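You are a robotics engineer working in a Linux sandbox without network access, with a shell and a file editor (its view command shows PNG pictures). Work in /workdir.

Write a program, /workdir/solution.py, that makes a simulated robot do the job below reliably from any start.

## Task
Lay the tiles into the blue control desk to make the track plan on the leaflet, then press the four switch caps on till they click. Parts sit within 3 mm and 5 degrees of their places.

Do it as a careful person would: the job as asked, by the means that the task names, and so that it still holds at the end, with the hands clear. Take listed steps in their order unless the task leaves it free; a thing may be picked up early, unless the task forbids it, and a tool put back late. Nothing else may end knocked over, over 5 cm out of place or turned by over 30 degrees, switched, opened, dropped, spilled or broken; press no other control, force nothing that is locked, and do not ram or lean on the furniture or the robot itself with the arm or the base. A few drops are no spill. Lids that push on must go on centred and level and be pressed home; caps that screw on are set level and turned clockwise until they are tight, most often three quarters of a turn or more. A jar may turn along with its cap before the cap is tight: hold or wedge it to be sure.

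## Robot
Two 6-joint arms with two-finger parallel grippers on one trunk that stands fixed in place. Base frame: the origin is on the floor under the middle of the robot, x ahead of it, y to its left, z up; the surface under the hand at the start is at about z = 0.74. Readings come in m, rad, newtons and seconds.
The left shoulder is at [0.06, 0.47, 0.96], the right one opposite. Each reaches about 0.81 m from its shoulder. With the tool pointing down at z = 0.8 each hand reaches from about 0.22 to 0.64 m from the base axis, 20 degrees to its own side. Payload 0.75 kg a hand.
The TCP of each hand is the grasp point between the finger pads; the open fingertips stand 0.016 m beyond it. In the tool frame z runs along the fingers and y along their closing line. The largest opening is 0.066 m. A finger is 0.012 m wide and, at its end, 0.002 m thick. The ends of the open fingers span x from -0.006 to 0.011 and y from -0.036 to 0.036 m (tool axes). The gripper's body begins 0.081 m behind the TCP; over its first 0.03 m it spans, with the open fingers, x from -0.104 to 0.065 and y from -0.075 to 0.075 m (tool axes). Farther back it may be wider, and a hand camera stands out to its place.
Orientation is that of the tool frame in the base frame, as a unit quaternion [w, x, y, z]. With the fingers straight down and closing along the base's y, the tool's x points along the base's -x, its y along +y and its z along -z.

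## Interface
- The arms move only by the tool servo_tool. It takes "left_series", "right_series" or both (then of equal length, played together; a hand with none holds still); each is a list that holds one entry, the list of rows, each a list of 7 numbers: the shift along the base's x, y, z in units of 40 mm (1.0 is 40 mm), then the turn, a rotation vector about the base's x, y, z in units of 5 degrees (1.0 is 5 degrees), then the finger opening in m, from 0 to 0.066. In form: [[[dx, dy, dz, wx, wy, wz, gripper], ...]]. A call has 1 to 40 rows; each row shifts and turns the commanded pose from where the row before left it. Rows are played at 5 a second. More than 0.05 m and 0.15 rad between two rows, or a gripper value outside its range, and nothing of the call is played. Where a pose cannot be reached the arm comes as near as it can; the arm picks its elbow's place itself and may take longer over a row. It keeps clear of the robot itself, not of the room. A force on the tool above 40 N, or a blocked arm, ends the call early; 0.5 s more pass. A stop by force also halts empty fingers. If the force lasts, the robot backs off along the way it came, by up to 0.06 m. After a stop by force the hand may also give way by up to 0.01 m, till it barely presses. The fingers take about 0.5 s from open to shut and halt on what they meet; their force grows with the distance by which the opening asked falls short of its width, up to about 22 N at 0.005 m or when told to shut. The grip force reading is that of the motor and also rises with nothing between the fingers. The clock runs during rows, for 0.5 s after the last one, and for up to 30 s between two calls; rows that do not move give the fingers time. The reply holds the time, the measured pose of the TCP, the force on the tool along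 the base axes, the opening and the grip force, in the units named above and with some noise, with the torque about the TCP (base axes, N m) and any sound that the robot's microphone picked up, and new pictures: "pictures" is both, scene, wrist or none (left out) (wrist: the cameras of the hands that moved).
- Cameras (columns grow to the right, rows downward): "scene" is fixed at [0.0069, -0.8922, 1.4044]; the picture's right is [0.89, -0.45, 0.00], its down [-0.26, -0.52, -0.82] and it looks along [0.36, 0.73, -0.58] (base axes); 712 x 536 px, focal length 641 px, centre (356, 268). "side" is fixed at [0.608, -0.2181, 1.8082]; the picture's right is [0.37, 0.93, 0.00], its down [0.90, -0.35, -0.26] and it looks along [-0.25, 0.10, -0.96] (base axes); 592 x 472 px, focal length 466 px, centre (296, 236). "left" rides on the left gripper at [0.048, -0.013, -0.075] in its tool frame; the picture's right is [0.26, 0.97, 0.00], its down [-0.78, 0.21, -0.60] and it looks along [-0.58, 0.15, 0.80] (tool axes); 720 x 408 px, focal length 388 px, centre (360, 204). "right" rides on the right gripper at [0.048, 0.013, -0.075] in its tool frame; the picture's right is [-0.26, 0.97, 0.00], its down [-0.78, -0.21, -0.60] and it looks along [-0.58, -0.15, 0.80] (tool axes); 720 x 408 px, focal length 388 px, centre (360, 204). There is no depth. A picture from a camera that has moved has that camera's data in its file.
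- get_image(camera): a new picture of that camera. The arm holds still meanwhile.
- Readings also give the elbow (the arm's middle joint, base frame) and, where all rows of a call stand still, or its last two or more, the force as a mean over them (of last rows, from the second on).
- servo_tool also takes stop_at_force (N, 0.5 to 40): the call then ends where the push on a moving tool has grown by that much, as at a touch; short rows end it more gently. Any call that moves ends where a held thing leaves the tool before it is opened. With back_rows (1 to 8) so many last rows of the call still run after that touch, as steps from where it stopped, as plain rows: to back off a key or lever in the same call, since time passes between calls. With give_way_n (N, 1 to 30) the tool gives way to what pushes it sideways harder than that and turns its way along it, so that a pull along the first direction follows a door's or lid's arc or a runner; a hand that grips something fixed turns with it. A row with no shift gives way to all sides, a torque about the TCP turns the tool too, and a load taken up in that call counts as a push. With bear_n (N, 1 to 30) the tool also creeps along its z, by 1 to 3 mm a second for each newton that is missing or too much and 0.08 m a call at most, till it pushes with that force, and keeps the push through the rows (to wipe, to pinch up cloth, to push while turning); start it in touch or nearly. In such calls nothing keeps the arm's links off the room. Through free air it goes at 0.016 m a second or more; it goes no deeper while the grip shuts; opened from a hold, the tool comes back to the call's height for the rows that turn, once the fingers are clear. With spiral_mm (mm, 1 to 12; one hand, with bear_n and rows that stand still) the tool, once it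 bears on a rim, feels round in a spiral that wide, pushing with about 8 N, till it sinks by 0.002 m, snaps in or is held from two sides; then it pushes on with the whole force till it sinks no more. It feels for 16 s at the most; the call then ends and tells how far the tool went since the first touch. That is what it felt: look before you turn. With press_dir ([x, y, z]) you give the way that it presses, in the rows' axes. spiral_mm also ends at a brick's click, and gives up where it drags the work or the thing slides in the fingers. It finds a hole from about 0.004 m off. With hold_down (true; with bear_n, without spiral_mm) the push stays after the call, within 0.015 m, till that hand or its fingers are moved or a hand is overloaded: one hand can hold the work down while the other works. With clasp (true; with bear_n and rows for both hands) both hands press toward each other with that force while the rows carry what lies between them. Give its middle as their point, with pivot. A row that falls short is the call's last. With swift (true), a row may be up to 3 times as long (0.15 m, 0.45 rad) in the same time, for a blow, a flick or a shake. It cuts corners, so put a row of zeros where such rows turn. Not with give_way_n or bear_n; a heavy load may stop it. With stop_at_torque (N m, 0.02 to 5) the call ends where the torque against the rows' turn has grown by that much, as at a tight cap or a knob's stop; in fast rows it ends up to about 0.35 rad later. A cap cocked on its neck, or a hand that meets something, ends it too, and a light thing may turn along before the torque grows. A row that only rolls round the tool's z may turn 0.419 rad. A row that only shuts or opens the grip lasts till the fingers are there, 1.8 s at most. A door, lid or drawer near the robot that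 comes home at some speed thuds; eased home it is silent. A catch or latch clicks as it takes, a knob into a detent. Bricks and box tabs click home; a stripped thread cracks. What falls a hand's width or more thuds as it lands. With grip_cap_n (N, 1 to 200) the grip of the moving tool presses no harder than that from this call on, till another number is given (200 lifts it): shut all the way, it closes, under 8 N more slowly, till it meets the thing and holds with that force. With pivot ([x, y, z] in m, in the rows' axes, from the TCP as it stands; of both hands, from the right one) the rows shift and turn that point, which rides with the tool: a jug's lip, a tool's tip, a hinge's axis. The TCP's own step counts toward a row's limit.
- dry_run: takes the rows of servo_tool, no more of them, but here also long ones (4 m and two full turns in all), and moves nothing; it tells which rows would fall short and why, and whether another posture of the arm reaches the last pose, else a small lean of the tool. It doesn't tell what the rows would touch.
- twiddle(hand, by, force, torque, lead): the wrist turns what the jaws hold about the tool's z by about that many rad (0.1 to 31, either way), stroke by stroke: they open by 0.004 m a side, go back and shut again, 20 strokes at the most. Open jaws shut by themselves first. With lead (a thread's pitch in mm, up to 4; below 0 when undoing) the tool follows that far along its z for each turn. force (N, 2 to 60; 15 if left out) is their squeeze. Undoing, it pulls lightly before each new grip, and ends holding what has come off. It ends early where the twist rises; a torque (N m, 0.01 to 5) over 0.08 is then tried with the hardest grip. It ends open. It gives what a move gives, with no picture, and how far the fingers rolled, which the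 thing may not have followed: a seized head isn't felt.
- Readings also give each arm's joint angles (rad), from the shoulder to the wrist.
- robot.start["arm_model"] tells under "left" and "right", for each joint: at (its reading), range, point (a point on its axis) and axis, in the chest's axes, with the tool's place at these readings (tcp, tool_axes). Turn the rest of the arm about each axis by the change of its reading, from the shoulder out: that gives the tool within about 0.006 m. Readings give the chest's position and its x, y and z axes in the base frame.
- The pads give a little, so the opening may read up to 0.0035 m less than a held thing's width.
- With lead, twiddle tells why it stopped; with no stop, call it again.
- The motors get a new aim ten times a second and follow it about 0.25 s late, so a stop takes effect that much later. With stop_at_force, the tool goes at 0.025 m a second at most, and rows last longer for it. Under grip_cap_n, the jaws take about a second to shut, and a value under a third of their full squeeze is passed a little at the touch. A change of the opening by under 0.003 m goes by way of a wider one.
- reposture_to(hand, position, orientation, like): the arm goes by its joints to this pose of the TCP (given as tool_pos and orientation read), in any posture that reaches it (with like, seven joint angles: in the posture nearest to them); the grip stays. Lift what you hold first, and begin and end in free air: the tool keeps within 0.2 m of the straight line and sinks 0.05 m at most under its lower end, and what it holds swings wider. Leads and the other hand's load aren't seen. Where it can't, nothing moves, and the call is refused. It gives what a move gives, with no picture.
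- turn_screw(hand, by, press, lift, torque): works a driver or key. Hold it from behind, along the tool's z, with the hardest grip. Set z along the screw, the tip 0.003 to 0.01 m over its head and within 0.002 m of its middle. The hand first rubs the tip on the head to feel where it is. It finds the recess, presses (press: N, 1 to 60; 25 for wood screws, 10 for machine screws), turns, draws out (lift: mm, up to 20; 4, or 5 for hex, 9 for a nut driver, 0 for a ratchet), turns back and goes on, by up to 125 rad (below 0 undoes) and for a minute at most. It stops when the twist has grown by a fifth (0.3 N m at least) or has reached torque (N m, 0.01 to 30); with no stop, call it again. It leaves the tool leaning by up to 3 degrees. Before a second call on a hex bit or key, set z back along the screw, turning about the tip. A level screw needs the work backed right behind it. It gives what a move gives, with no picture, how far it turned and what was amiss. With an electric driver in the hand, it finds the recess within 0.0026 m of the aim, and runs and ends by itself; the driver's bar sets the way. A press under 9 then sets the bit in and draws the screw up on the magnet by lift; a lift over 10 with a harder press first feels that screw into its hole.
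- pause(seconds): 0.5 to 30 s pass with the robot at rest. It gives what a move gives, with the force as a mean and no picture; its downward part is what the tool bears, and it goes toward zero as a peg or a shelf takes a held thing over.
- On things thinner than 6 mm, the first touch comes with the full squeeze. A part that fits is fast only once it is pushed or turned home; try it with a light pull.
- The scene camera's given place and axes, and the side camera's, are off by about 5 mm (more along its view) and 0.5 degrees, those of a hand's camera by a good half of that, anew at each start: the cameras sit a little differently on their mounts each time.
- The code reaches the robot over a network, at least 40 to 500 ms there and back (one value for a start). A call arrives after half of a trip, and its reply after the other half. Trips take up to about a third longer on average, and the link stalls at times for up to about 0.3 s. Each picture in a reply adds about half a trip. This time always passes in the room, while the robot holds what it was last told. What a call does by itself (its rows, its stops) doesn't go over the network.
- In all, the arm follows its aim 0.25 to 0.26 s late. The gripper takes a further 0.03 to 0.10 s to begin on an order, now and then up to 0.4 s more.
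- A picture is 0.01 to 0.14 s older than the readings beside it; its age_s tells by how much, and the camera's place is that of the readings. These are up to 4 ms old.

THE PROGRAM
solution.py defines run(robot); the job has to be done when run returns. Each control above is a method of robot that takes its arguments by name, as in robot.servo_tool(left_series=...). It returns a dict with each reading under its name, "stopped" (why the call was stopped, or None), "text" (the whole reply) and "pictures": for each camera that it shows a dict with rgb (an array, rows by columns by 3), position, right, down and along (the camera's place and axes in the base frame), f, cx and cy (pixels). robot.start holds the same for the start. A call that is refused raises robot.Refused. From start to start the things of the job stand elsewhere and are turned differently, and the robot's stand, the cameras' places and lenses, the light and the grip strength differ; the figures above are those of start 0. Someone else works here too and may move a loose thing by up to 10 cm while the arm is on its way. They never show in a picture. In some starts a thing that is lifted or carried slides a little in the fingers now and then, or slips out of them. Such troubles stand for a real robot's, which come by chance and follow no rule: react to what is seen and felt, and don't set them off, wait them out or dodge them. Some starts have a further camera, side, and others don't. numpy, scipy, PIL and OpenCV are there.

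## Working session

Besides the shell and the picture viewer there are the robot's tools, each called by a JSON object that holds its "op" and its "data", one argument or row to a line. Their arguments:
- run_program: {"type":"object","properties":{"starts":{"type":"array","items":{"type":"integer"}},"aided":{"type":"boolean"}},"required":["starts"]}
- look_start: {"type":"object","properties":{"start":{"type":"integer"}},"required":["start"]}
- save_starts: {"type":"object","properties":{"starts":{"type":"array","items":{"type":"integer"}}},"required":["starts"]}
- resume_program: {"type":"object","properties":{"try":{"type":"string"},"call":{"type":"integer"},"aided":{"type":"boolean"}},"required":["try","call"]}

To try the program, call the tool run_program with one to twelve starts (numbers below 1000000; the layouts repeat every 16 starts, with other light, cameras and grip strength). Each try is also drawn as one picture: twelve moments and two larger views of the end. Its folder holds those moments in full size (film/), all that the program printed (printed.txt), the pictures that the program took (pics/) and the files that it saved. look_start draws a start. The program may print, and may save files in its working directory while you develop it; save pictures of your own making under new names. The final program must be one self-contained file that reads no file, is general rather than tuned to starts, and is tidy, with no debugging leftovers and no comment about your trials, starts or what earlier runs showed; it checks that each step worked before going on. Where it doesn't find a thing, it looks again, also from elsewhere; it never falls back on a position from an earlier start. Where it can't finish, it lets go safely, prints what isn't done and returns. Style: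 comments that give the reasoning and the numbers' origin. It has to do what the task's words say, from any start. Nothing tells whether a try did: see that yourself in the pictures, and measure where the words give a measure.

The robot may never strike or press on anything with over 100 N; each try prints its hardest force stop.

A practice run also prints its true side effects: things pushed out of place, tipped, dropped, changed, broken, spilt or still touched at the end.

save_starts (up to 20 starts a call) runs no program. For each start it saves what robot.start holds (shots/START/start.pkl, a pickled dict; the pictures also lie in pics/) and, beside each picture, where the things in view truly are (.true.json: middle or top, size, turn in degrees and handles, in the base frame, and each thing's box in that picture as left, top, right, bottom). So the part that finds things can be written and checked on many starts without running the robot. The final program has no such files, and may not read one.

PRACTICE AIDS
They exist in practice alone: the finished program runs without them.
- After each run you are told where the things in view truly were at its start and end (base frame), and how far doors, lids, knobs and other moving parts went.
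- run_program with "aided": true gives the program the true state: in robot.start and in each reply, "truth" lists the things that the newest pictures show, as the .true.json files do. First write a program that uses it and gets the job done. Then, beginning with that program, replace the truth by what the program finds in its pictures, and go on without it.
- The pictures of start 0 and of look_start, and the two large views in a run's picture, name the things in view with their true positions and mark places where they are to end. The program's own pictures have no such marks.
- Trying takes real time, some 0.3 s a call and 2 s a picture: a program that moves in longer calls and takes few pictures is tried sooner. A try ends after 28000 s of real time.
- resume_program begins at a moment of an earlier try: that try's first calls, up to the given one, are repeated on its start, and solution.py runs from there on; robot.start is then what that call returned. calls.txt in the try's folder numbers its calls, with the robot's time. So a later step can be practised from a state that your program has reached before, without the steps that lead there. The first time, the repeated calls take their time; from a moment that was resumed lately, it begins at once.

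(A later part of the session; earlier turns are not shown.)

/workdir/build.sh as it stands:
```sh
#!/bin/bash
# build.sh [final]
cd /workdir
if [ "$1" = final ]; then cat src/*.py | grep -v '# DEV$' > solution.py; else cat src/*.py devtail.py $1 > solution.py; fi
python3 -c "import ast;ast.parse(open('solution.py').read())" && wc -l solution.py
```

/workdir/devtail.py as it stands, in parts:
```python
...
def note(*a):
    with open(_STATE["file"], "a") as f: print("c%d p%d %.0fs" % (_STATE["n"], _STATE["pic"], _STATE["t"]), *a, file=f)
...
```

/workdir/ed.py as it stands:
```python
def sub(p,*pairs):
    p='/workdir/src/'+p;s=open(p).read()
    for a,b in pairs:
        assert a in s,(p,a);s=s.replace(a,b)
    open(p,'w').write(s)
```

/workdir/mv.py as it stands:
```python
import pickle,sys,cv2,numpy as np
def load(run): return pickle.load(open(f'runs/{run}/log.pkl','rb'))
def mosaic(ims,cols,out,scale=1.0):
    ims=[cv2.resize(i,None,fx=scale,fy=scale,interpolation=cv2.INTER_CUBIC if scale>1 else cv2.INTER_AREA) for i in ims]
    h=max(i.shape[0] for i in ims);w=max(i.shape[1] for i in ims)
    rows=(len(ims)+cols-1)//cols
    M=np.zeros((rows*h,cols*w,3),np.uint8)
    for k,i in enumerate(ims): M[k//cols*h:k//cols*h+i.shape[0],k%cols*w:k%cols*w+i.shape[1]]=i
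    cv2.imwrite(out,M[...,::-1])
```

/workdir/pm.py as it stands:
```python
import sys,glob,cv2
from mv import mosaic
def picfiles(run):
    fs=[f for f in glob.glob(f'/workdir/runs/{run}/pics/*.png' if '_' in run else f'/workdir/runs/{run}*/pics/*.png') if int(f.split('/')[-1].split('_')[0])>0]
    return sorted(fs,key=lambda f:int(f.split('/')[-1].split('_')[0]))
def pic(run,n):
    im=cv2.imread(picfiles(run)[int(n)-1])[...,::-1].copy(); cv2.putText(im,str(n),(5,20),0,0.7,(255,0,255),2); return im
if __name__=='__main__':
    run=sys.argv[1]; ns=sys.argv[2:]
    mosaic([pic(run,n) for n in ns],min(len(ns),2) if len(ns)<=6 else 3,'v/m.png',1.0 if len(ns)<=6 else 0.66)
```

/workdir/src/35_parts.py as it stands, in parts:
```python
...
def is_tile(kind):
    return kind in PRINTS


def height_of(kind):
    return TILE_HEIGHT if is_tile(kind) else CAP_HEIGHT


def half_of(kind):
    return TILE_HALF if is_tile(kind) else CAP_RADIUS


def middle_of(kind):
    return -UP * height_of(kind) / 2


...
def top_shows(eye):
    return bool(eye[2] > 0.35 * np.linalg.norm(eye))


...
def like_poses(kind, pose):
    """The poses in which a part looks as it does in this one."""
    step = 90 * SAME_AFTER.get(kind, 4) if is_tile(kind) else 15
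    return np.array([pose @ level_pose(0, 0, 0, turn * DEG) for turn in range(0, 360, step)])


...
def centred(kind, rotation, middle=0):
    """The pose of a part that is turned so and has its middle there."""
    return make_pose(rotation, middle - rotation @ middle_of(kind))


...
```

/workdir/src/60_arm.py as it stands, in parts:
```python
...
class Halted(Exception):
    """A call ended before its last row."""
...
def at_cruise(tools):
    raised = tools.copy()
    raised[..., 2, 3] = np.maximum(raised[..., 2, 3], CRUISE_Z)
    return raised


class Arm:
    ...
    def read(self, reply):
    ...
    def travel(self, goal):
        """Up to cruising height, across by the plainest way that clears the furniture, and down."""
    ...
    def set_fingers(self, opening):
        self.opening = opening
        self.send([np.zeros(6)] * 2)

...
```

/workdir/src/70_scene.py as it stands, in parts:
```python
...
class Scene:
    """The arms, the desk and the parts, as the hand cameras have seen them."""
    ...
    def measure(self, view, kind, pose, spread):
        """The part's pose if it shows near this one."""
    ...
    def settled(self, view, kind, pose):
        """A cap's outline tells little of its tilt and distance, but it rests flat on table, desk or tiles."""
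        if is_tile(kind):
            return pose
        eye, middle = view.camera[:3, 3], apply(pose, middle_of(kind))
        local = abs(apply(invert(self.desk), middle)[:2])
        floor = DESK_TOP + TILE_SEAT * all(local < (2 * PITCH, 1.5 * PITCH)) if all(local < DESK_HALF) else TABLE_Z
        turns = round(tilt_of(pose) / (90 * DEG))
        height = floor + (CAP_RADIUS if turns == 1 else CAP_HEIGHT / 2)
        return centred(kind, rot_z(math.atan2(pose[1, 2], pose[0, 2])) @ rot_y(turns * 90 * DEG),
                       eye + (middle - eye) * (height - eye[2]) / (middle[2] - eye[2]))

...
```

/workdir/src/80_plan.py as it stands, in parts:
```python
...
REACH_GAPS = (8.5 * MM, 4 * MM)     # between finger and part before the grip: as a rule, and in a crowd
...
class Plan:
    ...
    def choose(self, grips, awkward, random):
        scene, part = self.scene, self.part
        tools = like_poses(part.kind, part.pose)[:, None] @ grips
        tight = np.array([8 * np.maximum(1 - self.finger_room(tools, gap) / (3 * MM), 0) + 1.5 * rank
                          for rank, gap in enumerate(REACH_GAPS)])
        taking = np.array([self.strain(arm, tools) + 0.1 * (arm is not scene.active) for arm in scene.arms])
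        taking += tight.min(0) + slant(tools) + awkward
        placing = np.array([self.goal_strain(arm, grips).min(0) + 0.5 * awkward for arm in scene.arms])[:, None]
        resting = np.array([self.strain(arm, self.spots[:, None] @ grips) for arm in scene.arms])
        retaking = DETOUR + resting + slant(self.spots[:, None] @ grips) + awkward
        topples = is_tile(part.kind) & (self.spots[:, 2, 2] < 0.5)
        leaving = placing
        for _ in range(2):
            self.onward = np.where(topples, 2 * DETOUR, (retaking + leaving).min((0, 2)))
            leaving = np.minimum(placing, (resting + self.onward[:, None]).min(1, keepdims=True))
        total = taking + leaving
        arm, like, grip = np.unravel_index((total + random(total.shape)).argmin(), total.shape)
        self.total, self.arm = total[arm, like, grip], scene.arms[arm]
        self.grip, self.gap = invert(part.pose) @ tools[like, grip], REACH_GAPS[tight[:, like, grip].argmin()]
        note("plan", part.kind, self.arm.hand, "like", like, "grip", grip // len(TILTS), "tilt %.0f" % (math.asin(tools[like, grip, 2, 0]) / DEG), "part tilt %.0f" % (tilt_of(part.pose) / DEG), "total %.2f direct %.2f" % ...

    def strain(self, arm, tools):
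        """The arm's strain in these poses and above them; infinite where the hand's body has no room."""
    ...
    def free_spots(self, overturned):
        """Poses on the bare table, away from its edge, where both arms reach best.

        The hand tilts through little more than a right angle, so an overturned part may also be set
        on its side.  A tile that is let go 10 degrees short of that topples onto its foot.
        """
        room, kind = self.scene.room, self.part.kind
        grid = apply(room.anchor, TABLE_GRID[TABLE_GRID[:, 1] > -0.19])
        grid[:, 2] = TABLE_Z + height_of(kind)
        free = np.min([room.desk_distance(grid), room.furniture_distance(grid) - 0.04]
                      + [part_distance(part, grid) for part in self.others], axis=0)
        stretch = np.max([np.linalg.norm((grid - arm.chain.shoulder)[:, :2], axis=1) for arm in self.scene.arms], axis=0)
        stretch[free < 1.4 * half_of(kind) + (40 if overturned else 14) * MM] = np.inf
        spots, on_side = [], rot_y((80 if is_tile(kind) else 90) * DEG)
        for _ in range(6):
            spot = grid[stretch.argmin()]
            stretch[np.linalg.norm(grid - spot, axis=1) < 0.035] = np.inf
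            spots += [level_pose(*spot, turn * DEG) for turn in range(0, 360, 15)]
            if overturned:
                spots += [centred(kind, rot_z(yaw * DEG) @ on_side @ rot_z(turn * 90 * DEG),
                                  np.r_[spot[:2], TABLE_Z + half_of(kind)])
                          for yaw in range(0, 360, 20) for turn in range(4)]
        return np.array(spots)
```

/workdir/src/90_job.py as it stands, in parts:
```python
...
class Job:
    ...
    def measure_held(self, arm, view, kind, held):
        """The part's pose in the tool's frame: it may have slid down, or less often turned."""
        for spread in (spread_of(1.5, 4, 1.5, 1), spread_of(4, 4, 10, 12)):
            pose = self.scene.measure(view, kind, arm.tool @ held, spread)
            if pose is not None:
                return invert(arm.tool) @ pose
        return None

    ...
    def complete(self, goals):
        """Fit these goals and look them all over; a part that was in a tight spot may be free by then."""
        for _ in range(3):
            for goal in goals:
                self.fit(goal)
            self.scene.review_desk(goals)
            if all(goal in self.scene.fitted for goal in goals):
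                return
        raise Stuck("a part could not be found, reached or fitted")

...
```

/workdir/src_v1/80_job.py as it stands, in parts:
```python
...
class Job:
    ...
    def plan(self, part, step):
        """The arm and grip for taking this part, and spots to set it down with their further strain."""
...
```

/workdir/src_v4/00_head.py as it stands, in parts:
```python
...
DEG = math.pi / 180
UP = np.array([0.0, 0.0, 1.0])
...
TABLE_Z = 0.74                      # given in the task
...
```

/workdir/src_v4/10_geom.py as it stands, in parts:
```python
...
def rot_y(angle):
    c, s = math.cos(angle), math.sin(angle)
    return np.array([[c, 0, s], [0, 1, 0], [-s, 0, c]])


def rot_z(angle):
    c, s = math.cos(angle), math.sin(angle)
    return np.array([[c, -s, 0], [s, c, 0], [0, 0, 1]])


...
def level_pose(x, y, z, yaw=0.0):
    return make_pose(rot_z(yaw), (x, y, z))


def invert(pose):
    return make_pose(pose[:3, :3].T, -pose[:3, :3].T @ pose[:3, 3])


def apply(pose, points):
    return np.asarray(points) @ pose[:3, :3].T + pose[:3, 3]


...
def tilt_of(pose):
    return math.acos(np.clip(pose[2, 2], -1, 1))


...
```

```bash
cd /workdir && python3 - <<'E'
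from ed import sub
sub('70_scene.py',
('''        return centred(kind, rot_z(math.atan2(pose[1, 2], pose[0, 2])) @ rot_y(turns * 90 * DEG),
                       eye''','''        heading = rot_z(math.atan2(pose[1, 2], pose[0, 2]))
        return centred(kind, heading @ rot_y(turns * 90 * DEG - tilt_of(pose)) @ heading.T @ pose[:3, :3],
                       eye'''))
sub('80_plan.py',
('''        spots, on_side = [], rot_y((80 if is_tile(kind) else 90) * DEG)
''','''        postures = [level_pose(0, 0, 0)]
        if overturned:
            on_side = rot_y((80 if is_tile(kind) else 90) * DEG)
            postures += [centred(kind, on_side @ rot_z(turn * 90 * DEG), UP * (half_of(kind) - height_of(kind)))
                         for turn in range(4)] + [centred(kind, rot_y(math.pi), middle_of(kind))]
        spots = []
'''),
('''            spots += [level_pose(*spot, turn * DEG) for turn in range(0, 360, 15)]
            if overturned:
                spots += [centred(kind, rot_z(yaw * DEG) @ on_side @ rot_z(turn * 90 * DEG),
                                  np.r_[spot[:2], TABLE_Z + half_of(kind)])
                          for yaw in range(0, 360, 20) for turn in range(4)]
''','''            spots += [level_pose(*spot, turn * DEG) @ posture for turn in range(0, 360, 15) for posture in postures]
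'''),
('for _ in range(2):\n            self.onward','for _ in range(3):\n            self.onward'),
('''        tools = like_poses(part.kind, part.pose)[:, None] @ grips
''','''        likes = like_poses(part.kind, part.pose)
        tools = likes[:, None] @ grips
'''),
('''        self.grip, self.gap = invert(part.pose) @ tools[like, grip], REACH_GAPS''','''        part.pose, self.grip, self.gap = likes[like], grips[grip], REACH_GAPS'''))
sub('90_job.py',
('''        """The part's pose in the tool's frame: it may have slid down, or less often turned."""
''','''        """The part's pose in the tool's frame: it may have slid down, or less often turned."""
        if not top_shows(apply(invert(arm.tool @ held), view.camera[:3, 3])):
            return held         # it will only be set on the table, and for that the grip as planned will do
'''))
E
./build.sh; export OMP_NUM_THREADS=1 OPENBLAS_NUM_THREADS=1; python3 t56.py 0 > /tmp/o0 2>&1 & python3 t56.py 1; wait; cat /tmp/o0;  python3 t20.py 0 1 2 3 4 5 6 7 > /tmp/o0 2>&1 & python3 t20.py 8 9 10 11 12 13 14 15 | cut -c1-170; wait; cut -c1-170 /tmp/o0
```

```text
1996 solution.py
1 points [l 9.9: 180>180 tool 20>20 1s] [l 6.4: 0>0 tool 5>5 0s] [r 3.4: 0>0 tool 35>35 0s]
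12 green cap [l 20.8: 90>90 tool 29>30 1s] [l 3.9: 90>0 tool -40>50 1s]
7 platform [l 9.9: 180>180 tool 20>20 1s] [l 0.7: 0>0 tool 20>20 0s]
10 black cap [r 17.8: 180>180 tool 30>30 1s] [l 11.4: 180>90 tool 40>-50 1s] [r 4.5: 90>0 tool -40>50 1s]
14 black cap [l 3.9: 90>0 tool -40>50 0s]
4 black cap [r 12.9: 180>90 tool 40>-50 0s] [l 4.0: 90>0 tool -40>50 1s]
5 green cap [l 11.2: 180>90 tool 40>-50 1s] [r 4.2: 90>0 tool -40>50 1s]
8 black cap [r 3.9: 90>0 tool -40>50 1s]
2 curve [l 9.9: 180>180 tool -20>-20 2s] [l 1.6: 0>0 tool 10>10 1s]
11 black cap [r 12.3: 90>90 tool 0>0 0s] [r 3.9: 90>0 tool -40>50 0s]
3 black cap [r 9.3: 90>90 tool 0>0 1s] [r 3.9: 90>0 tool -40>50 0s]
10 black cap [l 11.4: 180>90 tool 40>-50 0s] [r 4.5: 90>0 tool -40>50 0s]
0 mirrored points [l 10.6: 180>180 tool -30>-30 1s] [l 4.6: 0>0 tool 15>15 1s] [r 1.5: 0>0 tool 5>5 1s]
4 black cap [r 12.9: 180>90 tool 40>-50 0s] [l 4.0: 90>0 tool -40>50 1s]
7 black cap [r 11.1: 90>90 tool -0>-0 1s] [l 3.9: 90>0 tool -40>50 1s]
5 green cap [l 11.2: 180>90 tool 40>-50 1s] [r 4.2: 90>0 tool -40>50 1s]
    blank [ 0.71 -0.4 ] [0.24 0.23] yaw 4 total 7.8 take 2.2 right tilt 25 clear 6 finger 5.3 0.0085 [0.03 1.07 0.87 0.35 0.84 2.76]
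8 easel [-24.99 125.98] 0.5 5.3 0.3 4.5 0.3 1.5 1.5 1.5 7.8 1.9 1.6 1.5 0.1 0.1 4.0 2.0 16s
9 easel [  1.  153.5] 0.2 0.4 0.2 3.2 1.7 1.5 4.5 1.5 0.2 1.5 2.5 1.5 0.1 0.4 1.4 1.2 8s
10 easel [ 62.   137.43] 0.5 3.2 0.2 4.0 0.2 1.5 5.2 1.5 0.2 2.3 1.6 1.5 0.1 1.4 1.8 3.2 8s
    buffer stop [ 0.26 -0.26] [ 0.16 -0.18] yaw 11 total 1.9 take 1.4 right tilt 10 clear 7 finger 9.0 0.0085 [ 0.91  0.35  2.26 -0.22  0.65 -0.67]
11 easel [ 18.  156.5] 1.9 3.4 0.2 3.2 0.2 1.5 5.1 1.5 0.2 2.3 2.0 1.5 0.2 0.4 4.6 1.2 10s
    green cap [0.55 0.02] [-0.03  0.12] yaw -29 total 3.4 take 2.0 left tilt -25 clear 24 finger 3.9 0.0085 [-0.77  1.12  0.76  0.15  0.84 -0.34]
12 easel [  2. 152.] 3.9 0.7 0.5 3.2 1.6 1.8 6.2 3.1 2.0 1.5 1.6 1.5 0.1 0.1 0.1 3.4 11s
13 easel [ -6.   150.46] 0.5 0.7 0.2 3.8 1.5 1.5 5.0 2.0 0.8 1.8 1.7 1.5 0.1 0.3 0.9 0.9 10s
14 easel [ -1. 155.] 5.9 4.9 0.7 3.5 1.0 1.7 4.5 1.5 0.8 2.0 3.5 1.5 0.2 0.4 3.5 2.8 11s
    green cap [0.68 0.16] [-0.26  0.25] yaw -42 total 5.4 take 1.1 left tilt 45 clear 28 finger 4.5 0.0085 [-0.39  1.07  1.04 -0.73  0.36 -2.2 ]
15 easel [  3.   147.54] 0.5 3.3 0.2 2.5 1.8 1.5 4.1 1.6 1.1 1.5 4.5 1.6 0.1 0.2 3.2 5.4 11s
0 easel [ 15.   144.71] 0.2 3.2 0.2 4.2 0.2 2.4 2.5 1.5 0.2 1.8 4.5 1.5 0.1 0.1 0.1 1.8 10s
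1 easel [ 10.   144.29] 0.3 2.3 0.2 5.4 1.1 1.5 4.0 1.7 0.5 1.7 5.0 1.5 0.1 0.1 0.9 0.6 8s
    blank [ 0.64 -0.34] [0.29 0.2 ] yaw -14 total 1.3 take 1.0 right tilt 10 clear 15 finger 9.0 0.0085 [0.15 1.07 0.81 0.17 1.2  1.91]
2 easel [  2. 152.] 1.2 2.1 0.2 4.4 0.3 1.5 3.2 1.5 1.3 1.6 2.1 1.5 0.1 0.1 0.9 0.5 8s
3 easel [  1. 152.] 3.2 0.7 0.5 3.2 0.2 1.5 1.5 3.2 1.9 1.9 1.6 1.5 0.2 0.1 1.1 0.6 7s
4 easel [ 26.97 144.68] 0.5 2.8 0.2 4.1 0.2 1.5 3.1 1.6 0.8 1.5 1.7 1.5 0.1 0.1 1.4 0.9 10s
    blank [ 0.68 -0.44] [0.33 0.19] yaw 16 total 1.8 take 1.1 right tilt 20 clear 10 finger 9.0 0.0085 [0.02 0.94 1.11 0.13 0.76 2.8 ]
    curve [0.41 0.12] [-0.23 -0.08] yaw -24 total 4.2 take 1.0 right tilt 35 clear 143 finger 14.5 0.0085 [1.01 1.06 0.94 0.15 0.54 2.9 ]
5 easel [-19.   128.27] 1.4 3.6 0.4 3.2 0.6 1.5 4.9 1.5 1.8 4.2 1.5 1.5 0.1 0.1 2.6 3.2 10s
    black cap [ 0.6  -0.05] [-0.01  0.12] yaw 22 total 6.0 take 3.5 right tilt -35 clear 29 finger 4.5 0.0085 [ 0.72  1.14  0.79 -0.32  0.65  0.53]
6 easel [  0.  153.5] 6.2 5.2 0.9 3.3 1.0 1.7 4.5 1.5 0.8 2.0 4.5 1.5 0.2 2.9 6.0 2.8 11s
7 easel [ 24.93 116.42] 1.5 1.1 2.3 4.7 2.8 1.5 4.1 1.5 2.0 1.5 1.6 1.5 0.1 0.1 0.1 0.3 21s
```

```bash
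cd /workdir && python3 - <<'E'
from ed import sub
sub('80_plan.py',('(self.spots[:, 2, 2] < 0.5)','(abs(self.spots[:, 2, 2]) < 0.5)'))
E
cat > x21.py <<'E'

_carry = Job.carry
_DROPPED = []
def carry(self, plan, held):
    scene, arm, goal = self.scene, plan.arm, plan.goal
    if not hasattr(self, "rnd"):
        st = arm.robot.start
        self.rnd = np.random.default_rng(int(abs(st["right_tool_pos"][0]) * 1e4) + int(abs(st["left_tool_pos"][1]) * 1e4))
    rnd = self.rnd
    if goal not in _DROPPED:
        _DROPPED.append(goal)
        if rnd.random() < (0.45 if is_tile(goal.kind) else 0.7):
            up = at_cruise(arm.tool); share = rnd.uniform(0, 1)
            for _ in range(20):
                tool = up.copy(); tool[:2, 3] += share * ((scene.desk @ goal.pose)[:2, 3] - up[:2, 3])
                if arm.strain(tool) < 2: break
                share *= .8
            arm.travel(tool)
            step = rnd.uniform(-1, 1, 2) * 0.2
            rows = [[*(-2 * step), 0, 0, 0, 0, 0]] + [[*step, 0, 0, 0, 0, w] for w in (0, .066, .066)] + [[*(-step), 0, 0, 0, 0, .066]]
            arm.read(arm.robot.servo_tool(**{arm.hand + "_series": [rows]}))
            arm.set_fingers(0)
            note("DROP", goal.kind, tool[:3, 3] * 1000)
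            raise Halted("injected")
    return _carry(self, plan, held)
Job.carry = carry
E
./build.sh x21.py
```

```text
2022 solution.py
```

{"op": "run_program", "data": {
  "starts": [16,18,21,25,27,28],
  "aided": true
}}

```text
start 16: the program ran to its end; ended at 2300 s after 1007 calls; force stops 0; side effects: none; picture: runs/016_start16/film.png
truly, at the start (base frame, m): buffer stop tile middle [0.372, -0.448, 0.751], turned -139.0 degrees; platform tile middle [0.55, 0.155, 0.751], turned 4.0 degrees; curve tile middle [0.458, -0.379, 0.751], turned 88.0 degrees; engine shed tile middle [0.632, 0.145, 0.751], turned 136.0 degrees; signal tile middle [0.297, 0.02, 0.751], turned -169.0 degrees; points tile middle [0.629, -0.421, 0.751], turned -179.0 degrees; points tile middle [0.478, 0.006, 0.751], turned -49.0 degrees; mirrored points tile middle [0.253, -0.096, 0.751], turned -100.0 degrees; blank tile middle [0.456, -0.481, 0.751], turned 76.0 degrees; curve tile middle [0.307, 0.094, 0.751], turned 80.0 degrees; straight tile middle [0.403, 0.134, 0.751], turned -120.0 degrees; turntable tile middle [0.37, -0.331, 0.751], turned 12.0 degrees; black switch cap middle [0.309, -0.148, 0.748], turned -178.0 degrees; black switch cap middle [0.422, -0.556, 0.748], turned 11.0 degrees; black switch cap middle [0.577, -0.474, 0.748], turned 151.0 degrees; green switch cap middle [0.452, 0.068, 0.748], turned -103.0 degrees
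truly, at the end (base frame, m): buffer stop tile middle [0.481, -0.087, 0.765], turned 90.0 degrees; platform tile middle [0.481, -0.132, 0.765], turned -90.0 degrees; curve tile middle [0.481, -0.178, 0.765], turned 0.0 degrees; engine shed tile middle [0.481, -0.224, 0.765], turned 0.0 degrees; signal tile middle [0.435, -0.086, 0.765], turned -90.0 degrees; points tile middle [0.435, -0.132, 0.765], turned -90.0 degrees; points tile middle [0.491, -0.029, 0.762], turned -42.0 degrees; mirrored points tile middle [0.435, -0.224, 0.765], turned -90.0 degrees; blank tile middle [0.389, -0.086, 0.765], turned -90.0 degrees; curve tile middle [0.389, -0.132, 0.765], turned -180.0 degrees; straight tile middle [0.389, -0.179, 0.765], turned -90.0 degrees; turntable tile middle [0.389, -0.224, 0.765], turned -90.0 degrees; black switch cap middle [0.309, -0.149, 0.748], turned -178.0 degrees; black switch cap middle [0.422, -0.556, 0.748], turned 11.0 degrees; black switch cap middle [0.577, -0.474, 0.748], turned 151.0 degrees; green switch cap middle [0.452, 0.068, 0.748], turned -103.0 degrees
Stopped: a part could not be found, reached or fitted.  Not done: points, black cap, black cap, black cap, green cap.

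start 18: the program ran to its end; ended at 5018 s after 3082 calls; force stops 1, the hardest at 40 N; side effects: none; picture: runs/016_start18/film.png
truly, at the start (base frame, m): buffer stop tile middle [0.261, -0.117, 0.751], turned -1.0 degrees; platform tile middle [0.438, 0.123, 0.751], turned -105.0 degrees; curve tile middle [0.489, -0.474, 0.751], turned 137.0 degrees; engine shed tile middle [0.619, 0.217, 0.751], turned 150.0 degrees; signal tile middle [0.285, 0.021, 0.751], turned 122.0 degrees; points tile middle [0.533, -0.279, 0.751], turned 26.0 degrees; points tile middle [0.445, 0.191, 0.751], turned -176.0 degrees; mirrored points tile middle [0.358, -0.226, 0.751], turned 119.0 degrees; blank tile middle [0.64, -0.342, 0.751], turned 76.0 degrees; curve tile middle [0.493, 0.259, 0.751], turned 85.0 degrees; straight tile middle [0.352, 0.175, 0.751], turned 81.0 degrees; turntable tile middle [0.256, -0.287, 0.751], turned 166.0 degrees; black switch cap middle [0.296, 0.126, 0.748], turned -90.0 degrees; black switch cap middle [0.349, -0.321, 0.748], turned -178.0 degrees; black switch cap middle [0.483, -0.336, 0.748], turned -92.0 degrees; green switch cap middle [0.548, -0.093, 0.748], turned 124.0 degrees
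truly, at the end (base frame, m): buffer stop tile middle [0.378, 0.106, 0.751], turned 75.0 degrees; platform tile middle [0.389, -0.078, 0.765], turned 90.0 degrees; curve tile middle [0.489, -0.474, 0.751], turned 137.0 degrees; engine shed tile middle [0.389, 0.014, 0.765], turned 180.0 degrees; signal tile middle [0.273, -0.079, 0.751], turned 96.0 degrees; points tile middle [0.541, -0.289, 0.751], turned 52.0 degrees; points tile middle [0.435, -0.078, 0.765], turned 90.0 degrees; mirrored points tile middle [0.435, 0.014, 0.765], turned 90.0 degrees; blank tile middle [0.481, -0.124, 0.765], turned -90.0 degrees; curve tile middle [0.481, -0.078, 0.765], turned 0.0 degrees; straight tile middle [0.481, -0.032, 0.765], turned -90.0 degrees; turntable tile middle [0.481, 0.014, 0.765], turned 90.0 degrees; black switch cap middle [0.296, 0.126, 0.748], turned -90.0 degrees; black switch cap middle [0.349, -0.321, 0.748], turned -178.0 degrees; black switch cap middle [0.483, -0.336, 0.748], turned -92.0 degrees; green switch cap middle [0.55, -0.101, 0.748], turned 125.0 degrees
Stopped: a part could not be found, reached or fitted.  Not done: buffer stop, curve, signal, points, black cap, black cap, black cap, green cap.

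start 21: the program ran to its end; ended at 1163 s after 725 calls; force stops 0; side effects: none; picture: runs/016_start21/film.png
truly, at the start (base frame, m): buffer stop tile middle [0.557, -0.469, 0.751], turned -15.0 degrees; platform tile middle [0.549, 0.213, 0.751], turned -23.0 degrees; curve tile middle [0.549, -0.548, 0.751], turned -90.0 degrees; engine shed tile middle [0.423, 0.211, 0.751], turned -25.0 degrees; signal tile middle [0.321, -0.1, 0.751], turned -105.0 degrees; points tile middle [0.467, -0.377, 0.751], turned -89.0 degrees; points tile middle [0.546, 0.061, 0.751], turned 119.0 degrees; mirrored points tile middle [0.335, -0.181, 0.751], turned -63.0 degrees; blank tile middle [0.676, -0.44, 0.751], turned 16.0 degrees; curve tile middle [0.409, 0.123, 0.751], turned -114.0 degrees; straight tile middle [0.285, -0.021, 0.751], turned -86.0 degrees; turntable tile middle [0.557, -0.291, 0.751], turned 16.0 degrees; black switch cap middle [0.486, 0.044, 0.748], turned -127.0 degrees; black switch cap middle [0.329, -0.247, 0.748], turned 159.0 degrees; black switch cap middle [0.42, -0.443, 0.748], turned -13.0 degrees; green switch cap middle [0.554, 0.123, 0.748], turned -125.0 degrees
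truly, at the end (base frame, m): buffer stop tile middle [0.531, -0.036, 0.765], turned 90.0 degrees; platform tile middle [0.531, -0.082, 0.765], turned -90.0 degrees; curve tile middle [0.531, -0.128, 0.765], turned 0.0 degrees; engine shed tile middle [0.531, -0.174, 0.765], turned 0.0 degrees; signal tile middle [0.485, -0.036, 0.765], turned -90.0 degrees; points tile middle [0.485, -0.082, 0.765], turned -90.0 degrees; points tile middle [0.485, -0.128, 0.765], turned 90.0 degrees; mirrored points tile middle [0.485, -0.174, 0.765], turned -90.0 degrees; blank tile middle [0.439, -0.036, 0.765], turned 90.0 degrees; curve tile middle [0.439, -0.082, 0.765], turned 180.0 degrees; straight tile middle [0.439, -0.128, 0.765], turned 90.0 degrees; turntable tile middle [0.439, -0.174, 0.765], turned -90.0 degrees; black switch cap middle [0.485, -0.174, 0.785], turned 171.0 degrees; black switch cap middle [0.485, -0.128, 0.786], turned -168.0 degrees; black switch cap middle [0.485, -0.082, 0.785], turned 137.0 degrees; green switch cap middle [0.439, -0.174, 0.785], turned 166.0 degrees
The tiles are laid and the four caps have clicked on.

start 25: the program ran to its end; ended at 1829 s after 754 calls; force stops 0; side effects: none; picture: runs/016_start25/film.png
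truly, at the start (base frame, m): buffer stop tile middle [0.245, -0.199, 0.751], turned -151.0 degrees; platform tile middle [0.423, 0.0, 0.751], turned -176.0 degrees; curve tile middle [0.485, -0.528, 0.751], turned -14.0 degrees; engine shed tile middle [0.459, 0.082, 0.751], turned -72.0 degrees; signal tile middle [0.233, 0.022, 0.751], turned -169.0 degrees; points tile middle [0.301, -0.468, 0.751], turned -126.0 degrees; points tile middle [0.425, 0.162, 0.751], turned 1.0 degrees; mirrored points tile middle [0.389, -0.407, 0.751], turned 81.0 degrees; blank tile middle [0.412, -0.322, 0.751], turned -63.0 degrees; curve tile middle [0.251, -0.129, 0.751], turned -87.0 degrees; straight tile middle [0.327, 0.105, 0.751], turned 18.0 degrees; turntable tile middle [0.334, -0.331, 0.751], turned -36.0 degrees; black switch cap middle [0.502, -0.041, 0.748], turned -20.0 degrees; black switch cap middle [0.459, -0.466, 0.748], turned -103.0 degrees; black switch cap middle [0.198, -0.274, 0.748], turned -58.0 degrees; green switch cap middle [0.392, 0.095, 0.748], turned -86.0 degrees
truly, at the end (base frame, m): buffer stop tile middle [0.431, -0.086, 0.765], turned 90.0 degrees; platform tile middle [0.431, -0.132, 0.765], turned -90.0 degrees; curve tile middle [0.339, -0.132, 0.765], turned -180.0 degrees; engine shed tile middle [0.431, -0.224, 0.765], turned 0.0 degrees; signal tile middle [0.385, -0.086, 0.765], turned -90.0 degrees; points tile middle [0.385, -0.132, 0.765], turned -90.0 degrees; points tile middle [0.385, -0.178, 0.765], turned 90.0 degrees; mirrored points tile middle [0.385, -0.224, 0.765], turned -90.0 degrees; blank tile middle [0.345, -0.284, 0.751], turned -180.0 degrees; curve tile middle [0.431, -0.178, 0.765], turned 0.0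 degrees; straight tile middle [0.339, -0.178, 0.765], turned -90.0 degrees; turntable tile middle [0.339, -0.224, 0.765], turned -90.0 degrees; black switch cap middle [0.502, -0.041, 0.748], turned -20.0 degrees; black switch cap middle [0.458, -0.465, 0.748], turned -103.0 degrees; black switch cap middle [0.198, -0.274, 0.748], turned -58.0 degrees; green switch cap middle [0.392, 0.095, 0.748], turned -86.0 degrees
Stopped: a part could not be found, reached or fitted.  Not done: blank, black cap, black cap, black cap, green cap.

start 27: the program ran to its end; ended at 6500 s after 3172 calls; force stops 0; side effects: none; picture: runs/016_start27/film.png
truly, at the start (base frame, m): buffer stop tile middle [0.257, -0.264, 0.751], turned 11.0 degrees; platform tile middle [0.493, 0.051, 0.751], turned 105.0 degrees; curve tile middle [0.443, -0.386, 0.751], turned 87.0 degrees; engine shed tile middle [0.467, 0.184, 0.751], turned -119.0 degrees; signal tile middle [0.278, -0.093, 0.751], turned 175.0 degrees; points tile middle [0.511, -0.553, 0.751], turned 3.0 degrees; points tile middle [0.652, 0.219, 0.751], turned -124.0 degrees; mirrored points tile middle [0.282, -0.165, 0.751], turned -115.0 degrees; blank tile middle [0.58, -0.413, 0.751], turned -99.0 degrees; curve tile middle [0.362, 0.19, 0.751], turned 64.0 degrees; straight tile middle [0.347, 0.075, 0.751], turned -38.0 degrees; turntable tile middle [0.457, -0.459, 0.751], turned 52.0 degrees; black switch cap middle [0.621, 0.122, 0.748], turned -15.0 degrees; black switch cap middle [0.618, -0.473, 0.748], turned -93.0 degrees; black switch cap middle [0.553, -0.152, 0.748], turned 3.0 degrees; green switch cap middle [0.41, 0.083, 0.748], turned 13.0 degrees
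truly, at the end (base frame, m): buffer stop tile middle [0.477, 0.054, 0.751], turned 61.0 degrees; platform tile middle [0.389, -0.128, 0.765], turned 90.0 degrees; curve tile middle [0.389, -0.082, 0.765], turned 180.0 degrees; engine shed tile middle [0.389, -0.036, 0.765], turned 180.0 degrees; signal tile middle [0.278, -0.093, 0.751], turned 175.0 degrees; points tile middle [0.511, -0.553, 0.751], turned 3.0 degrees; points tile middle [0.435, -0.082, 0.765], turned -90.0 degrees; mirrored points tile middle [0.282, -0.165, 0.751], turned -115.0 degrees; blank tile middle [0.481, -0.174, 0.765], turned -180.0 degrees; curve tile middle [0.481, -0.128, 0.765], turned 0.0 degrees; straight tile middle [0.481, -0.082, 0.765], turned -90.0 degrees; turntable tile middle [0.481, -0.036, 0.765], turned 90.0 degrees; black switch cap middle [0.621, 0.122, 0.748], turned -15.0 degrees; black switch cap middle [0.618, -0.473, 0.748], turned -93.0 degrees; black switch cap middle [0.553, -0.152, 0.748], turned 3.0 degrees; green switch cap middle [0.41, 0.083, 0.748], turned 13.0 degrees
Stopped: a part could not be found, reached or fitted.  Not done: buffer stop, signal, points, mirrored points, black cap, black cap, black cap, green cap.

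start 28: the program ran to its end; ended at 2173 s after 944 calls; force stops 0; side effects: none; picture: runs/016_start28/film.png
truly, at the start (base frame, m): buffer stop tile middle [0.626, -0.327, 0.751], turned -157.0 degrees; platform tile middle [0.374, 0.161, 0.751], turned 163.0 degrees; curve tile middle [0.269, -0.276, 0.751], turned 94.0 degrees; engine shed tile middle [0.519, 0.204, 0.751], turned -177.0 degrees; signal tile middle [0.239, 0.035, 0.751], turned 177.0 degrees; points tile middle [0.471, -0.297, 0.751], turned 71.0 degrees; points tile middle [0.689, 0.318, 0.751], turned -58.0 degrees; mirrored points tile middle [0.31, 0.255, 0.751], turned 168.0 degrees; blank tile middle [0.336, -0.202, 0.751], turned -82.0 degrees; curve tile middle [0.483, 0.308, 0.751], turned 20.0 degrees; straight tile middle [0.264, 0.125, 0.751], turned 109.0 degrees; turntable tile middle [0.397, -0.397, 0.751], turned 39.0 degrees; black switch cap middle [0.436, 0.245, 0.748], turned -81.0 degrees; black switch cap middle [0.449, -0.173, 0.748], turned -85.0 degrees; black switch cap middle [0.546, -0.282, 0.748], turned -126.0 degrees; green switch cap middle [0.553, 0.024, 0.748], turned -164.0 degrees
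truly, at the end (base frame, m): buffer stop tile middle [0.481, 0.064, 0.765], turned 90.0 degrees; platform tile middle [0.482, 0.018, 0.765], turned -90.0 degrees; curve tile middle [0.482, -0.028, 0.765], turned 0.0 degrees; engine shed tile middle [0.482, -0.074, 0.765], turned 0.0 degrees; signal tile middle [0.435, 0.063, 0.765], turned -90.0 degrees; points tile middle [0.436, -0.029, 0.765], turned 90.0 degrees; points tile middle [0.436, 0.017, 0.765], turned -90.0 degrees; mirrored points tile middle [0.436, -0.075, 0.765], turned -90.0 degrees; blank tile middle [0.389, 0.063, 0.765], turned -180.0 degrees; curve tile middle [0.39, 0.017, 0.765], turned -179.0 degrees; straight tile middle [0.39, -0.029, 0.765], turned -90.0 degrees; turntable tile middle [0.39, -0.075, 0.765], turned -90.0 degrees; black switch cap middle [0.436, 0.017, 0.785], turned 35.0 degrees; black switch cap middle [0.436, -0.075, 0.785], turned -64.0 degrees; black switch cap middle [0.436, -0.029, 0.785], turned 153.0 degrees; green switch cap middle [0.395, -0.075, 0.791], turned -168.0 degrees
Stopped: a part could not be found, reached or fitted.  Not done: turntable, green cap.
```

```bash
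cd /workdir; cat > ev.sh <<'E'
#!/bin/bash
# ev.sh RUN_startN [from call] [lines] [width]: the story
awk -v a=${2:-0} '{n=substr($1,2)+0} n>=a' runs/$1/dbg.txt | grep -E '== step|DROP|TUMBLED|HALTED|AMISS|!!|width|plan |lowered|measure.* None' | sed -E 's/ +/ /g; s/like [0-9]+ grip//; s/ gap 0.0085//' | cut -c1-${4:-130} | head -${3:-40}
E
chmod +x ev.sh; ./ev.sh 016_start27 0 45; echo; ./ev.sh 016_start18 0 40
```

```text
c69 p30 228s == step buffer stop 0
c69 p30 228s plan buffer stop right  3 tilt 5 part tilt 0 total 0.86 direct 0.86
c77 p31 244s width 44.2 [-0.3 -0.9 -0.4] [-0.9 0.1 0.3]
c83 p33 259s lowered: short 3.0 left 29.7 [-3.6 1.5 32.7] [0.6 0.3 0.4]
c87 p34 264s lowered: short 3.0 left 29.3 [-3.1 3.6 32.3] [0.3 0.3 0.1]
c91 p35 270s lowered: short 3.0 left 29.0 [-2.6 5.2 32. ] [ 0.6 -0.1 0.1]
c95 p36 275s lowered: short 3.8 left 28.2 [-2. 4.8 31.9] [ 0.3 0.1 -0. ]
c99 p37 280s lowered: short 3.8 left 28.3 [-3.2 5.1 32.1] [-0. 0.6 -0.1]
c103 p38 286s lowered: short 3.8 left 28.7 [-3.3 3.6 32.4] [0.3 0.4 0.2]
c107 p39 291s lowered: short 3.8 left 28.1 [-3.2 6.7 31.8] [0.7 0.2 0.1]
c117 p41 312s measure buffer stop 0.07 0.94 None [0.216, 0.233, 0.881] [ 1. -2.2 3.3] [0.8 3.5 3.7]
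c117 p41 312s measure buffer stop 0.09 0.89 None [0.202, 0.223, 0.877] [ 2.5 -3. 7.5] [0.8 5.9 8.4]
c117 p41 312s == step buffer stop 1
c121 p43 319s measure buffer stop 0.35 0.92 None [0.217, 0.224, 0.858] [-8.1 4.6 -0.1] [ 0.2 0.3 -0.2]
c121 p43 319s AMISS buffer stop False
c123 p44 325s plan buffer stop right  2 tilt 20 part tilt 0 total 0.86 direct 0.86
c130 p45 338s width 44.2 [ 0.8 -1.9 0.2] [-0.5 -0.4 -0.2]
c135 p47 348s lowered: short 3.0 left 29.4 [-3.4 1.2 32.4] [ 0.4 -0.1 0.5]
c139 p48 353s lowered: short 3.0 left 29.4 [-2.6 3. 32.4] [ 0.6 -0.1 0.3]
c143 p49 359s lowered: short 3.0 left 29.7 [-0. 3.3 32.7] [0.6 0.1 0.1]
c147 p50 364s lowered: short 3.0 left 29.3 [-2.1 2.6 32.3] [0.6 0.1 0.3]
c151 p51 369s lowered: short 3.0 left 29.6 [-3. 1.6 32.6] [0. 0.3 0.2]
c155 p52 374s lowered: short 3.0 left 29.4 [-1.4 2.1 32.4] [ 0.1 -0.3 0.3]
c159 p53 380s lowered: short 3.0 left 29.3 [-2.7 1.6 32.3] [0.3 0.3 0.3]
c177 p55 407s == step buffer stop 2
c177 p55 407s plan buffer stop right  2 tilt 30 part tilt 0 total 1.61 direct 1.61
c185 p56 418s width 44.2 [-2. -1.7 1.2] [-0.1 0.1 0. ]
c190 p58 428s lowered: short 5.2 left 27.1 [-2.6 2. 32.3] [ 0.8 -0.4 0. ]
c194 p59 434s lowered: short 5.2 left 27.3 [-0.8 3.2 32.5] [ 0.2 -0.3 0.1]
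c198 p60 440s lowered: short 5.2 left 27.1 [-2.2 3. 32.4] [0.2 0. 0.2]
c202 p61 445s lowered: short 5.2 left 27.0 [-2.4 1.4 32.3] [ 0.3 0.3 -0.1]
c206 p62 450s lowered: short 5.2 left 27.3 [-3.4 2.4 32.6] [ 0.4 -0. 0.1]
c210 p63 455s lowered: short 5.2 left 27.0 [-2.4 2.3 32.2] [ 0.3 -0. 0.2]
c214 p64 460s lowered: short 5.2 left 27.4 [-3.2 2.9 32.7] [ 0.6 -0.1 0.2]
c228 p66 484s == step buffer stop 3
c228 p66 484s plan buffer stop right  2 tilt 30 part tilt 0 total 1.63 direct 1.63
c236 p67 495s width 44.2 [-0.4 1. 0.8] [0. 0.7 0.1]
c241 p69 506s lowered: short 3.8 left 28.6 [-1.2 1.5 32.4] [ 0.7 -0.5 0.2]
c245 p70 511s lowered: short 3.8 left 28.7 [-1.8 2.1 32.5] [ 0.1 -0.2 -0.3]
c249 p71 516s lowered: short 3.8 left 28.6 [-0.8 2. 32.3] [0.4 0.2 0.3]
c253 p72 521s lowered: short 3.8 left 28.7 [-1. 3.8 32.4] [ 0.5 -0.3 -0.2]
c257 p73 527s lowered: short 3.8 left 28.4 [-1. 1.6 32.2] [ 0.1 -0.3 0.2]
c261 p74 532s lowered: short 3.8 left 28.7 [ 0. 1.4 32.4] [ 0.3 -0.1 -0.2]
c265 p75 537s lowered: short 3.8 left 28.8 [-1.9 2.6 32.6] [ 0.8 -0.1 0.2]
c278 p77 559s == step buffer stop 4

c73 p32 225s == step buffer stop 0
c75 p33 230s measure buffer stop 0.51 1.00 None [0.199, 0.207, 0.843] [-7. 5.4 -0. ] [-0.1 1.5 0. ]
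c75 p33 230s AMISS buffer stop False
c77 p34 234s TUMBLED buffer stop 0.68 [389. -29. 762.4] [149.6 1.7 -0.5]
c79 p35 249s TUMBLED buffer stop 1.02 [ 254.7 -119.7 760.9] [-0.9 0.9 -1.4]
c79 p35 249s plan buffer stop right  0 tilt -44 part tilt 1 total inf direct inf
c79 p35 249s plan buffer stop right  28 tilt 20 part tilt 1 total 8.16 direct 8.16
c88 p36 279s width 46.5 [-0.3 -0.3 0.7] [-1.2 -0.6 -0.3]
c92 p37 284s DROP buffer stop [ 311.2 -123.6 848. ]
c92 p37 284s HALTED 0.0 [ 313.1 -123.4 845.7]
c95 p37 288s == step buffer stop 1
c97 p38 291s measure buffer stop 0.45 1.00 None [0.218, 0.228, 0.868] [-7. 6.3 0. ] [1.3 1.8 0.3]
c97 p38 291s AMISS buffer stop False
c99 p39 295s plan buffer stop right  0 tilt 5 part tilt 0 total 0.13 direct 0.13
c107 p40 307s width 44.0 [ 0.7 -0.4 1. ] [-0.3 -0.3 -0.5]
c112 p42 315s lowered: short 3.8 left 28.5 [-2.4 3.8 32.3] [ 0.3 0.2 -0. ]
c116 p43 319s lowered: short 3.8 left 28.6 [-3.4 2.4 32.3] [ 0.1 0.9 -0.2]
c120 p44 324s lowered: short 3.8 left 28.6 [-3.5 3. 32.3] [0.6 0.3 0. ]
c124 p45 328s lowered: short 3.8 left 28.1 [-4.2 2.2 31.8] [ 0. 0.6 -0. ]
c128 p46 332s lowered: short 3.8 left 28.4 [-4.6 3.3 32.1] [0.6 0.5 0.1]
c132 p47 337s lowered: short 3.8 left 28.5 [-2.5 4.4 32.3] [0.5 0.3 0. ]
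c136 p48 341s lowered: short 3.8 left 28.7 [-3.1 3.1 32.4] [ 0.3 0.3 -0.2]
c146 p50 356s == step buffer stop 2
c146 p50 356s plan buffer stop right  0 tilt -5 part tilt 0 total 0.23 direct 0.23
c153 p51 365s width 44.0 [1.9 0.6 0.9] [-0.2 -0.4 -0.4]
c158 p53 374s lowered: short 3.8 left 28.5 [-1.4 1.7 32.3] [ 0.2 0.4 -0.1]
c162 p54 378s lowered: short 3.8 left 28.8 [-3.2 1.2 32.5] [ 0.2 -0.1 0.2]
c166 p55 383s lowered: short 3.8 left 28.5 [-2.3 3.1 32.3] [ 0.2 0.2 -0.1]
c170 p56 387s lowered: short 3.8 left 28.3 [-2.7 3.7 32.1] [ 0.5 0.6 -0.2]
c174 p57 392s lowered: short 3.8 left 28.4 [-3.1 2.1 32.1] [ 0.2 0.2 -0.2]
c178 p58 396s lowered: short 3.8 left 28.3 [-3.8 1.8 32. ] [0.4 0.3 0.3]
c182 p59 401s lowered: short 3.8 left 28.5 [-3.1 2.1 32.2] [ 0.1 0.3 -0.2]
c185 p59 409s !! stopped in row 5 (right hand): the force on the tool passed its limit at 40 N (the readings are from after the st
c185 p59 409s HALTED 0.044 [534.6 -64.4 804.3]
c194 p59 419s == step buffer stop 3
c198 p61 426s measure buffer stop 0.40 1.00 None [0.251, 0.262, 0.798] [-0.7 5.1 -0.2] [-0.6 1.9 -0.1]
c198 p61 426s AMISS buffer stop False
c200 p62 433s plan buffer stop right  6 tilt 20 part tilt 1 total 1.53 direct 1.53
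c208 p63 446s width 44.0 [0.3 0.7 1.2] [ 0.1 0.5 -0.4]
c213 p65 455s lowered: short 1.0 left 31.6 [-0.9 3.2 32.6] [ 0.1 -0.3 0. ]
```

```bash
cd /workdir && for s in 18 27 16; do grep -E 'discover|calib|leaflet' runs/016_start$s/dbg.txt | cut -c1-120 | head -14; done; python3 pm.py 016_start27 3 4
```

```text
c6 p3 11s discover 0.89 0.73 [ 0.4 -0.   0.8  0.1 -0.   1.5]
c8 p4 18s calib right 0.99 0.97 [18.7  1.9  0.4] [   4.    -0.8 -179.4]
c11 p5 30s calib right 0.91 0.98 [12.9 13.8  2.2] [ 3.7 -2.2  1.5]
c13 p6 33s calib right 0.89 0.99 [-1.   0.6 -2.1] [ 0.2  0.3 -0.1]
c16 p7 44s calib right 0.90 0.91 [ 0.5 -0.1  0.4] [ 0.2 -0.1  0.1]
c18 p8 52s calib right 0.90 0.90 [1.  0.5 0.5] [ 0.2 -0.1 -0. ]
c20 p9 57s calib right 0.88 0.98 [-1.8  1.  -2.5] [-0.  0. -0.]
c25 p11 69s calib left 0.94 0.93 [-2.3 -3.   5. ] [-0.2  1.5  1.9]
c28 p12 81s calib left 0.88 0.91 [-0.5  4.1 -0.4] [ 0.2  0.2 -0.9]
c30 p13 86s calib left 0.89 0.93 [ 1.  -1.4  0.4] [-0.   0.3  0. ]
c32 p14 91s calib left 0.88 0.85 [ 0.4  0.7 -1. ] [-0.   0.3 -0.1]
c34 p15 98s calib left 0.89 0.81 [ 0.8  0.9 -0.3] [ 0.   0.2 -0. ]
c36 p16 101s leaflet [125.  155.6 -26. ] [ 0.   0.  -0.4]
c6 p3 13s discover 0.85 0.92 [ 0.4 -0.1  0.8 -0.1 -0.   1.6]
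c8 p4 20s calib right 0.90 0.95 [ 1.2 -1.4 -0.2] [ 0.2 -0.   0.2]
c11 p5 31s calib right 0.90 0.92 [-0.5 -1.2  1.9] [ 0.4 -0.1 -0.1]
c14 p6 45s calib right 0.90 0.85 [-1.4 -0.4 -0.6] [ 0.1  0.2 -0.3]
c17 p7 56s calib right 0.90 0.97 [ 1.  -0.8  2.6] [ 0.   0.1 -0. ]
c19 p8 61s calib right 0.89 0.80 [-1.3 -0.2 -0.7] [-0.3  0.2 -0.1]
c24 p10 76s calib left 0.91 0.98 [-8.9  8.3  4.3] [3.4 1.7 0.8]
c27 p11 89s calib left 0.88 0.93 [-0.9  1.3  0.2] [ 0.2  0.1 -0.1]
c29 p12 95s calib left 0.87 0.90 [ 1.3 -0.2 -0.6] [-0.1  0.4  0. ]
c31 p13 100s calib left 0.86 0.96 [-0.3 -0.1  0.3] [-0.   0.2 -0. ]
c33 p14 103s calib left 0.88 0.96 [ 1.1 -0.3 -0.8] [-0.1 -0.1  0.1]
c33 p14 103s leaflet [124.9 143.7 -26. ] [0.  0.  2.4]
c6 p3 12s discover 0.96 1.00 [ 0.4 -0.2  0.8 -0.   0.  -1.6]
c8 p4 18s calib right 0.99 0.98 [-7.9  8.5 -0.1] [1.4 0.9 0.6]
c10 p5 27s calib right 0.97 0.94 [ 0.5 -0.   0.7] [-0.  -0.1 -0. ]
c13 p6 39s calib right 1.00 0.82 [ 0.1 -0.5  0.1] [-0.2 -0.  -0. ]
c16 p7 50s calib right 0.95 0.77 [-0.3  0.7  0.5] [ 0.2  0.1 -0.1]
c18 p8 54s calib right 0.94 0.90 [ 0.1 -0.1 -0.2] [ 0.  -0.1 -0.1]
c23 p10 66s calib left 1.00 0.99 [  3.5 -13.1  10.7] [-4.6 -2.7  3.7]
c26 p11 78s calib left 0.95 0.96 [ 6.3 -0.2  5. ] [ 0.3 -1.2 -0.4]
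c28 p12 83s calib left 0.97 0.93 [-1.2 -1.  -1.8] [-0.2 -0.4 -0.2]
c30 p13 87s calib left 0.95 0.96 [ 2.1 -2.1  1.1] [-0.2 -0.5 -0.2]
c32 p14 90s calib left 0.99 0.90 [ 0.9 -0.5 -0.1] [-0.2 -0.1 -0.2]
c34 p15 93s leaflet [ 19.  144.8 -26. ] [0.  0.  0.8]
```

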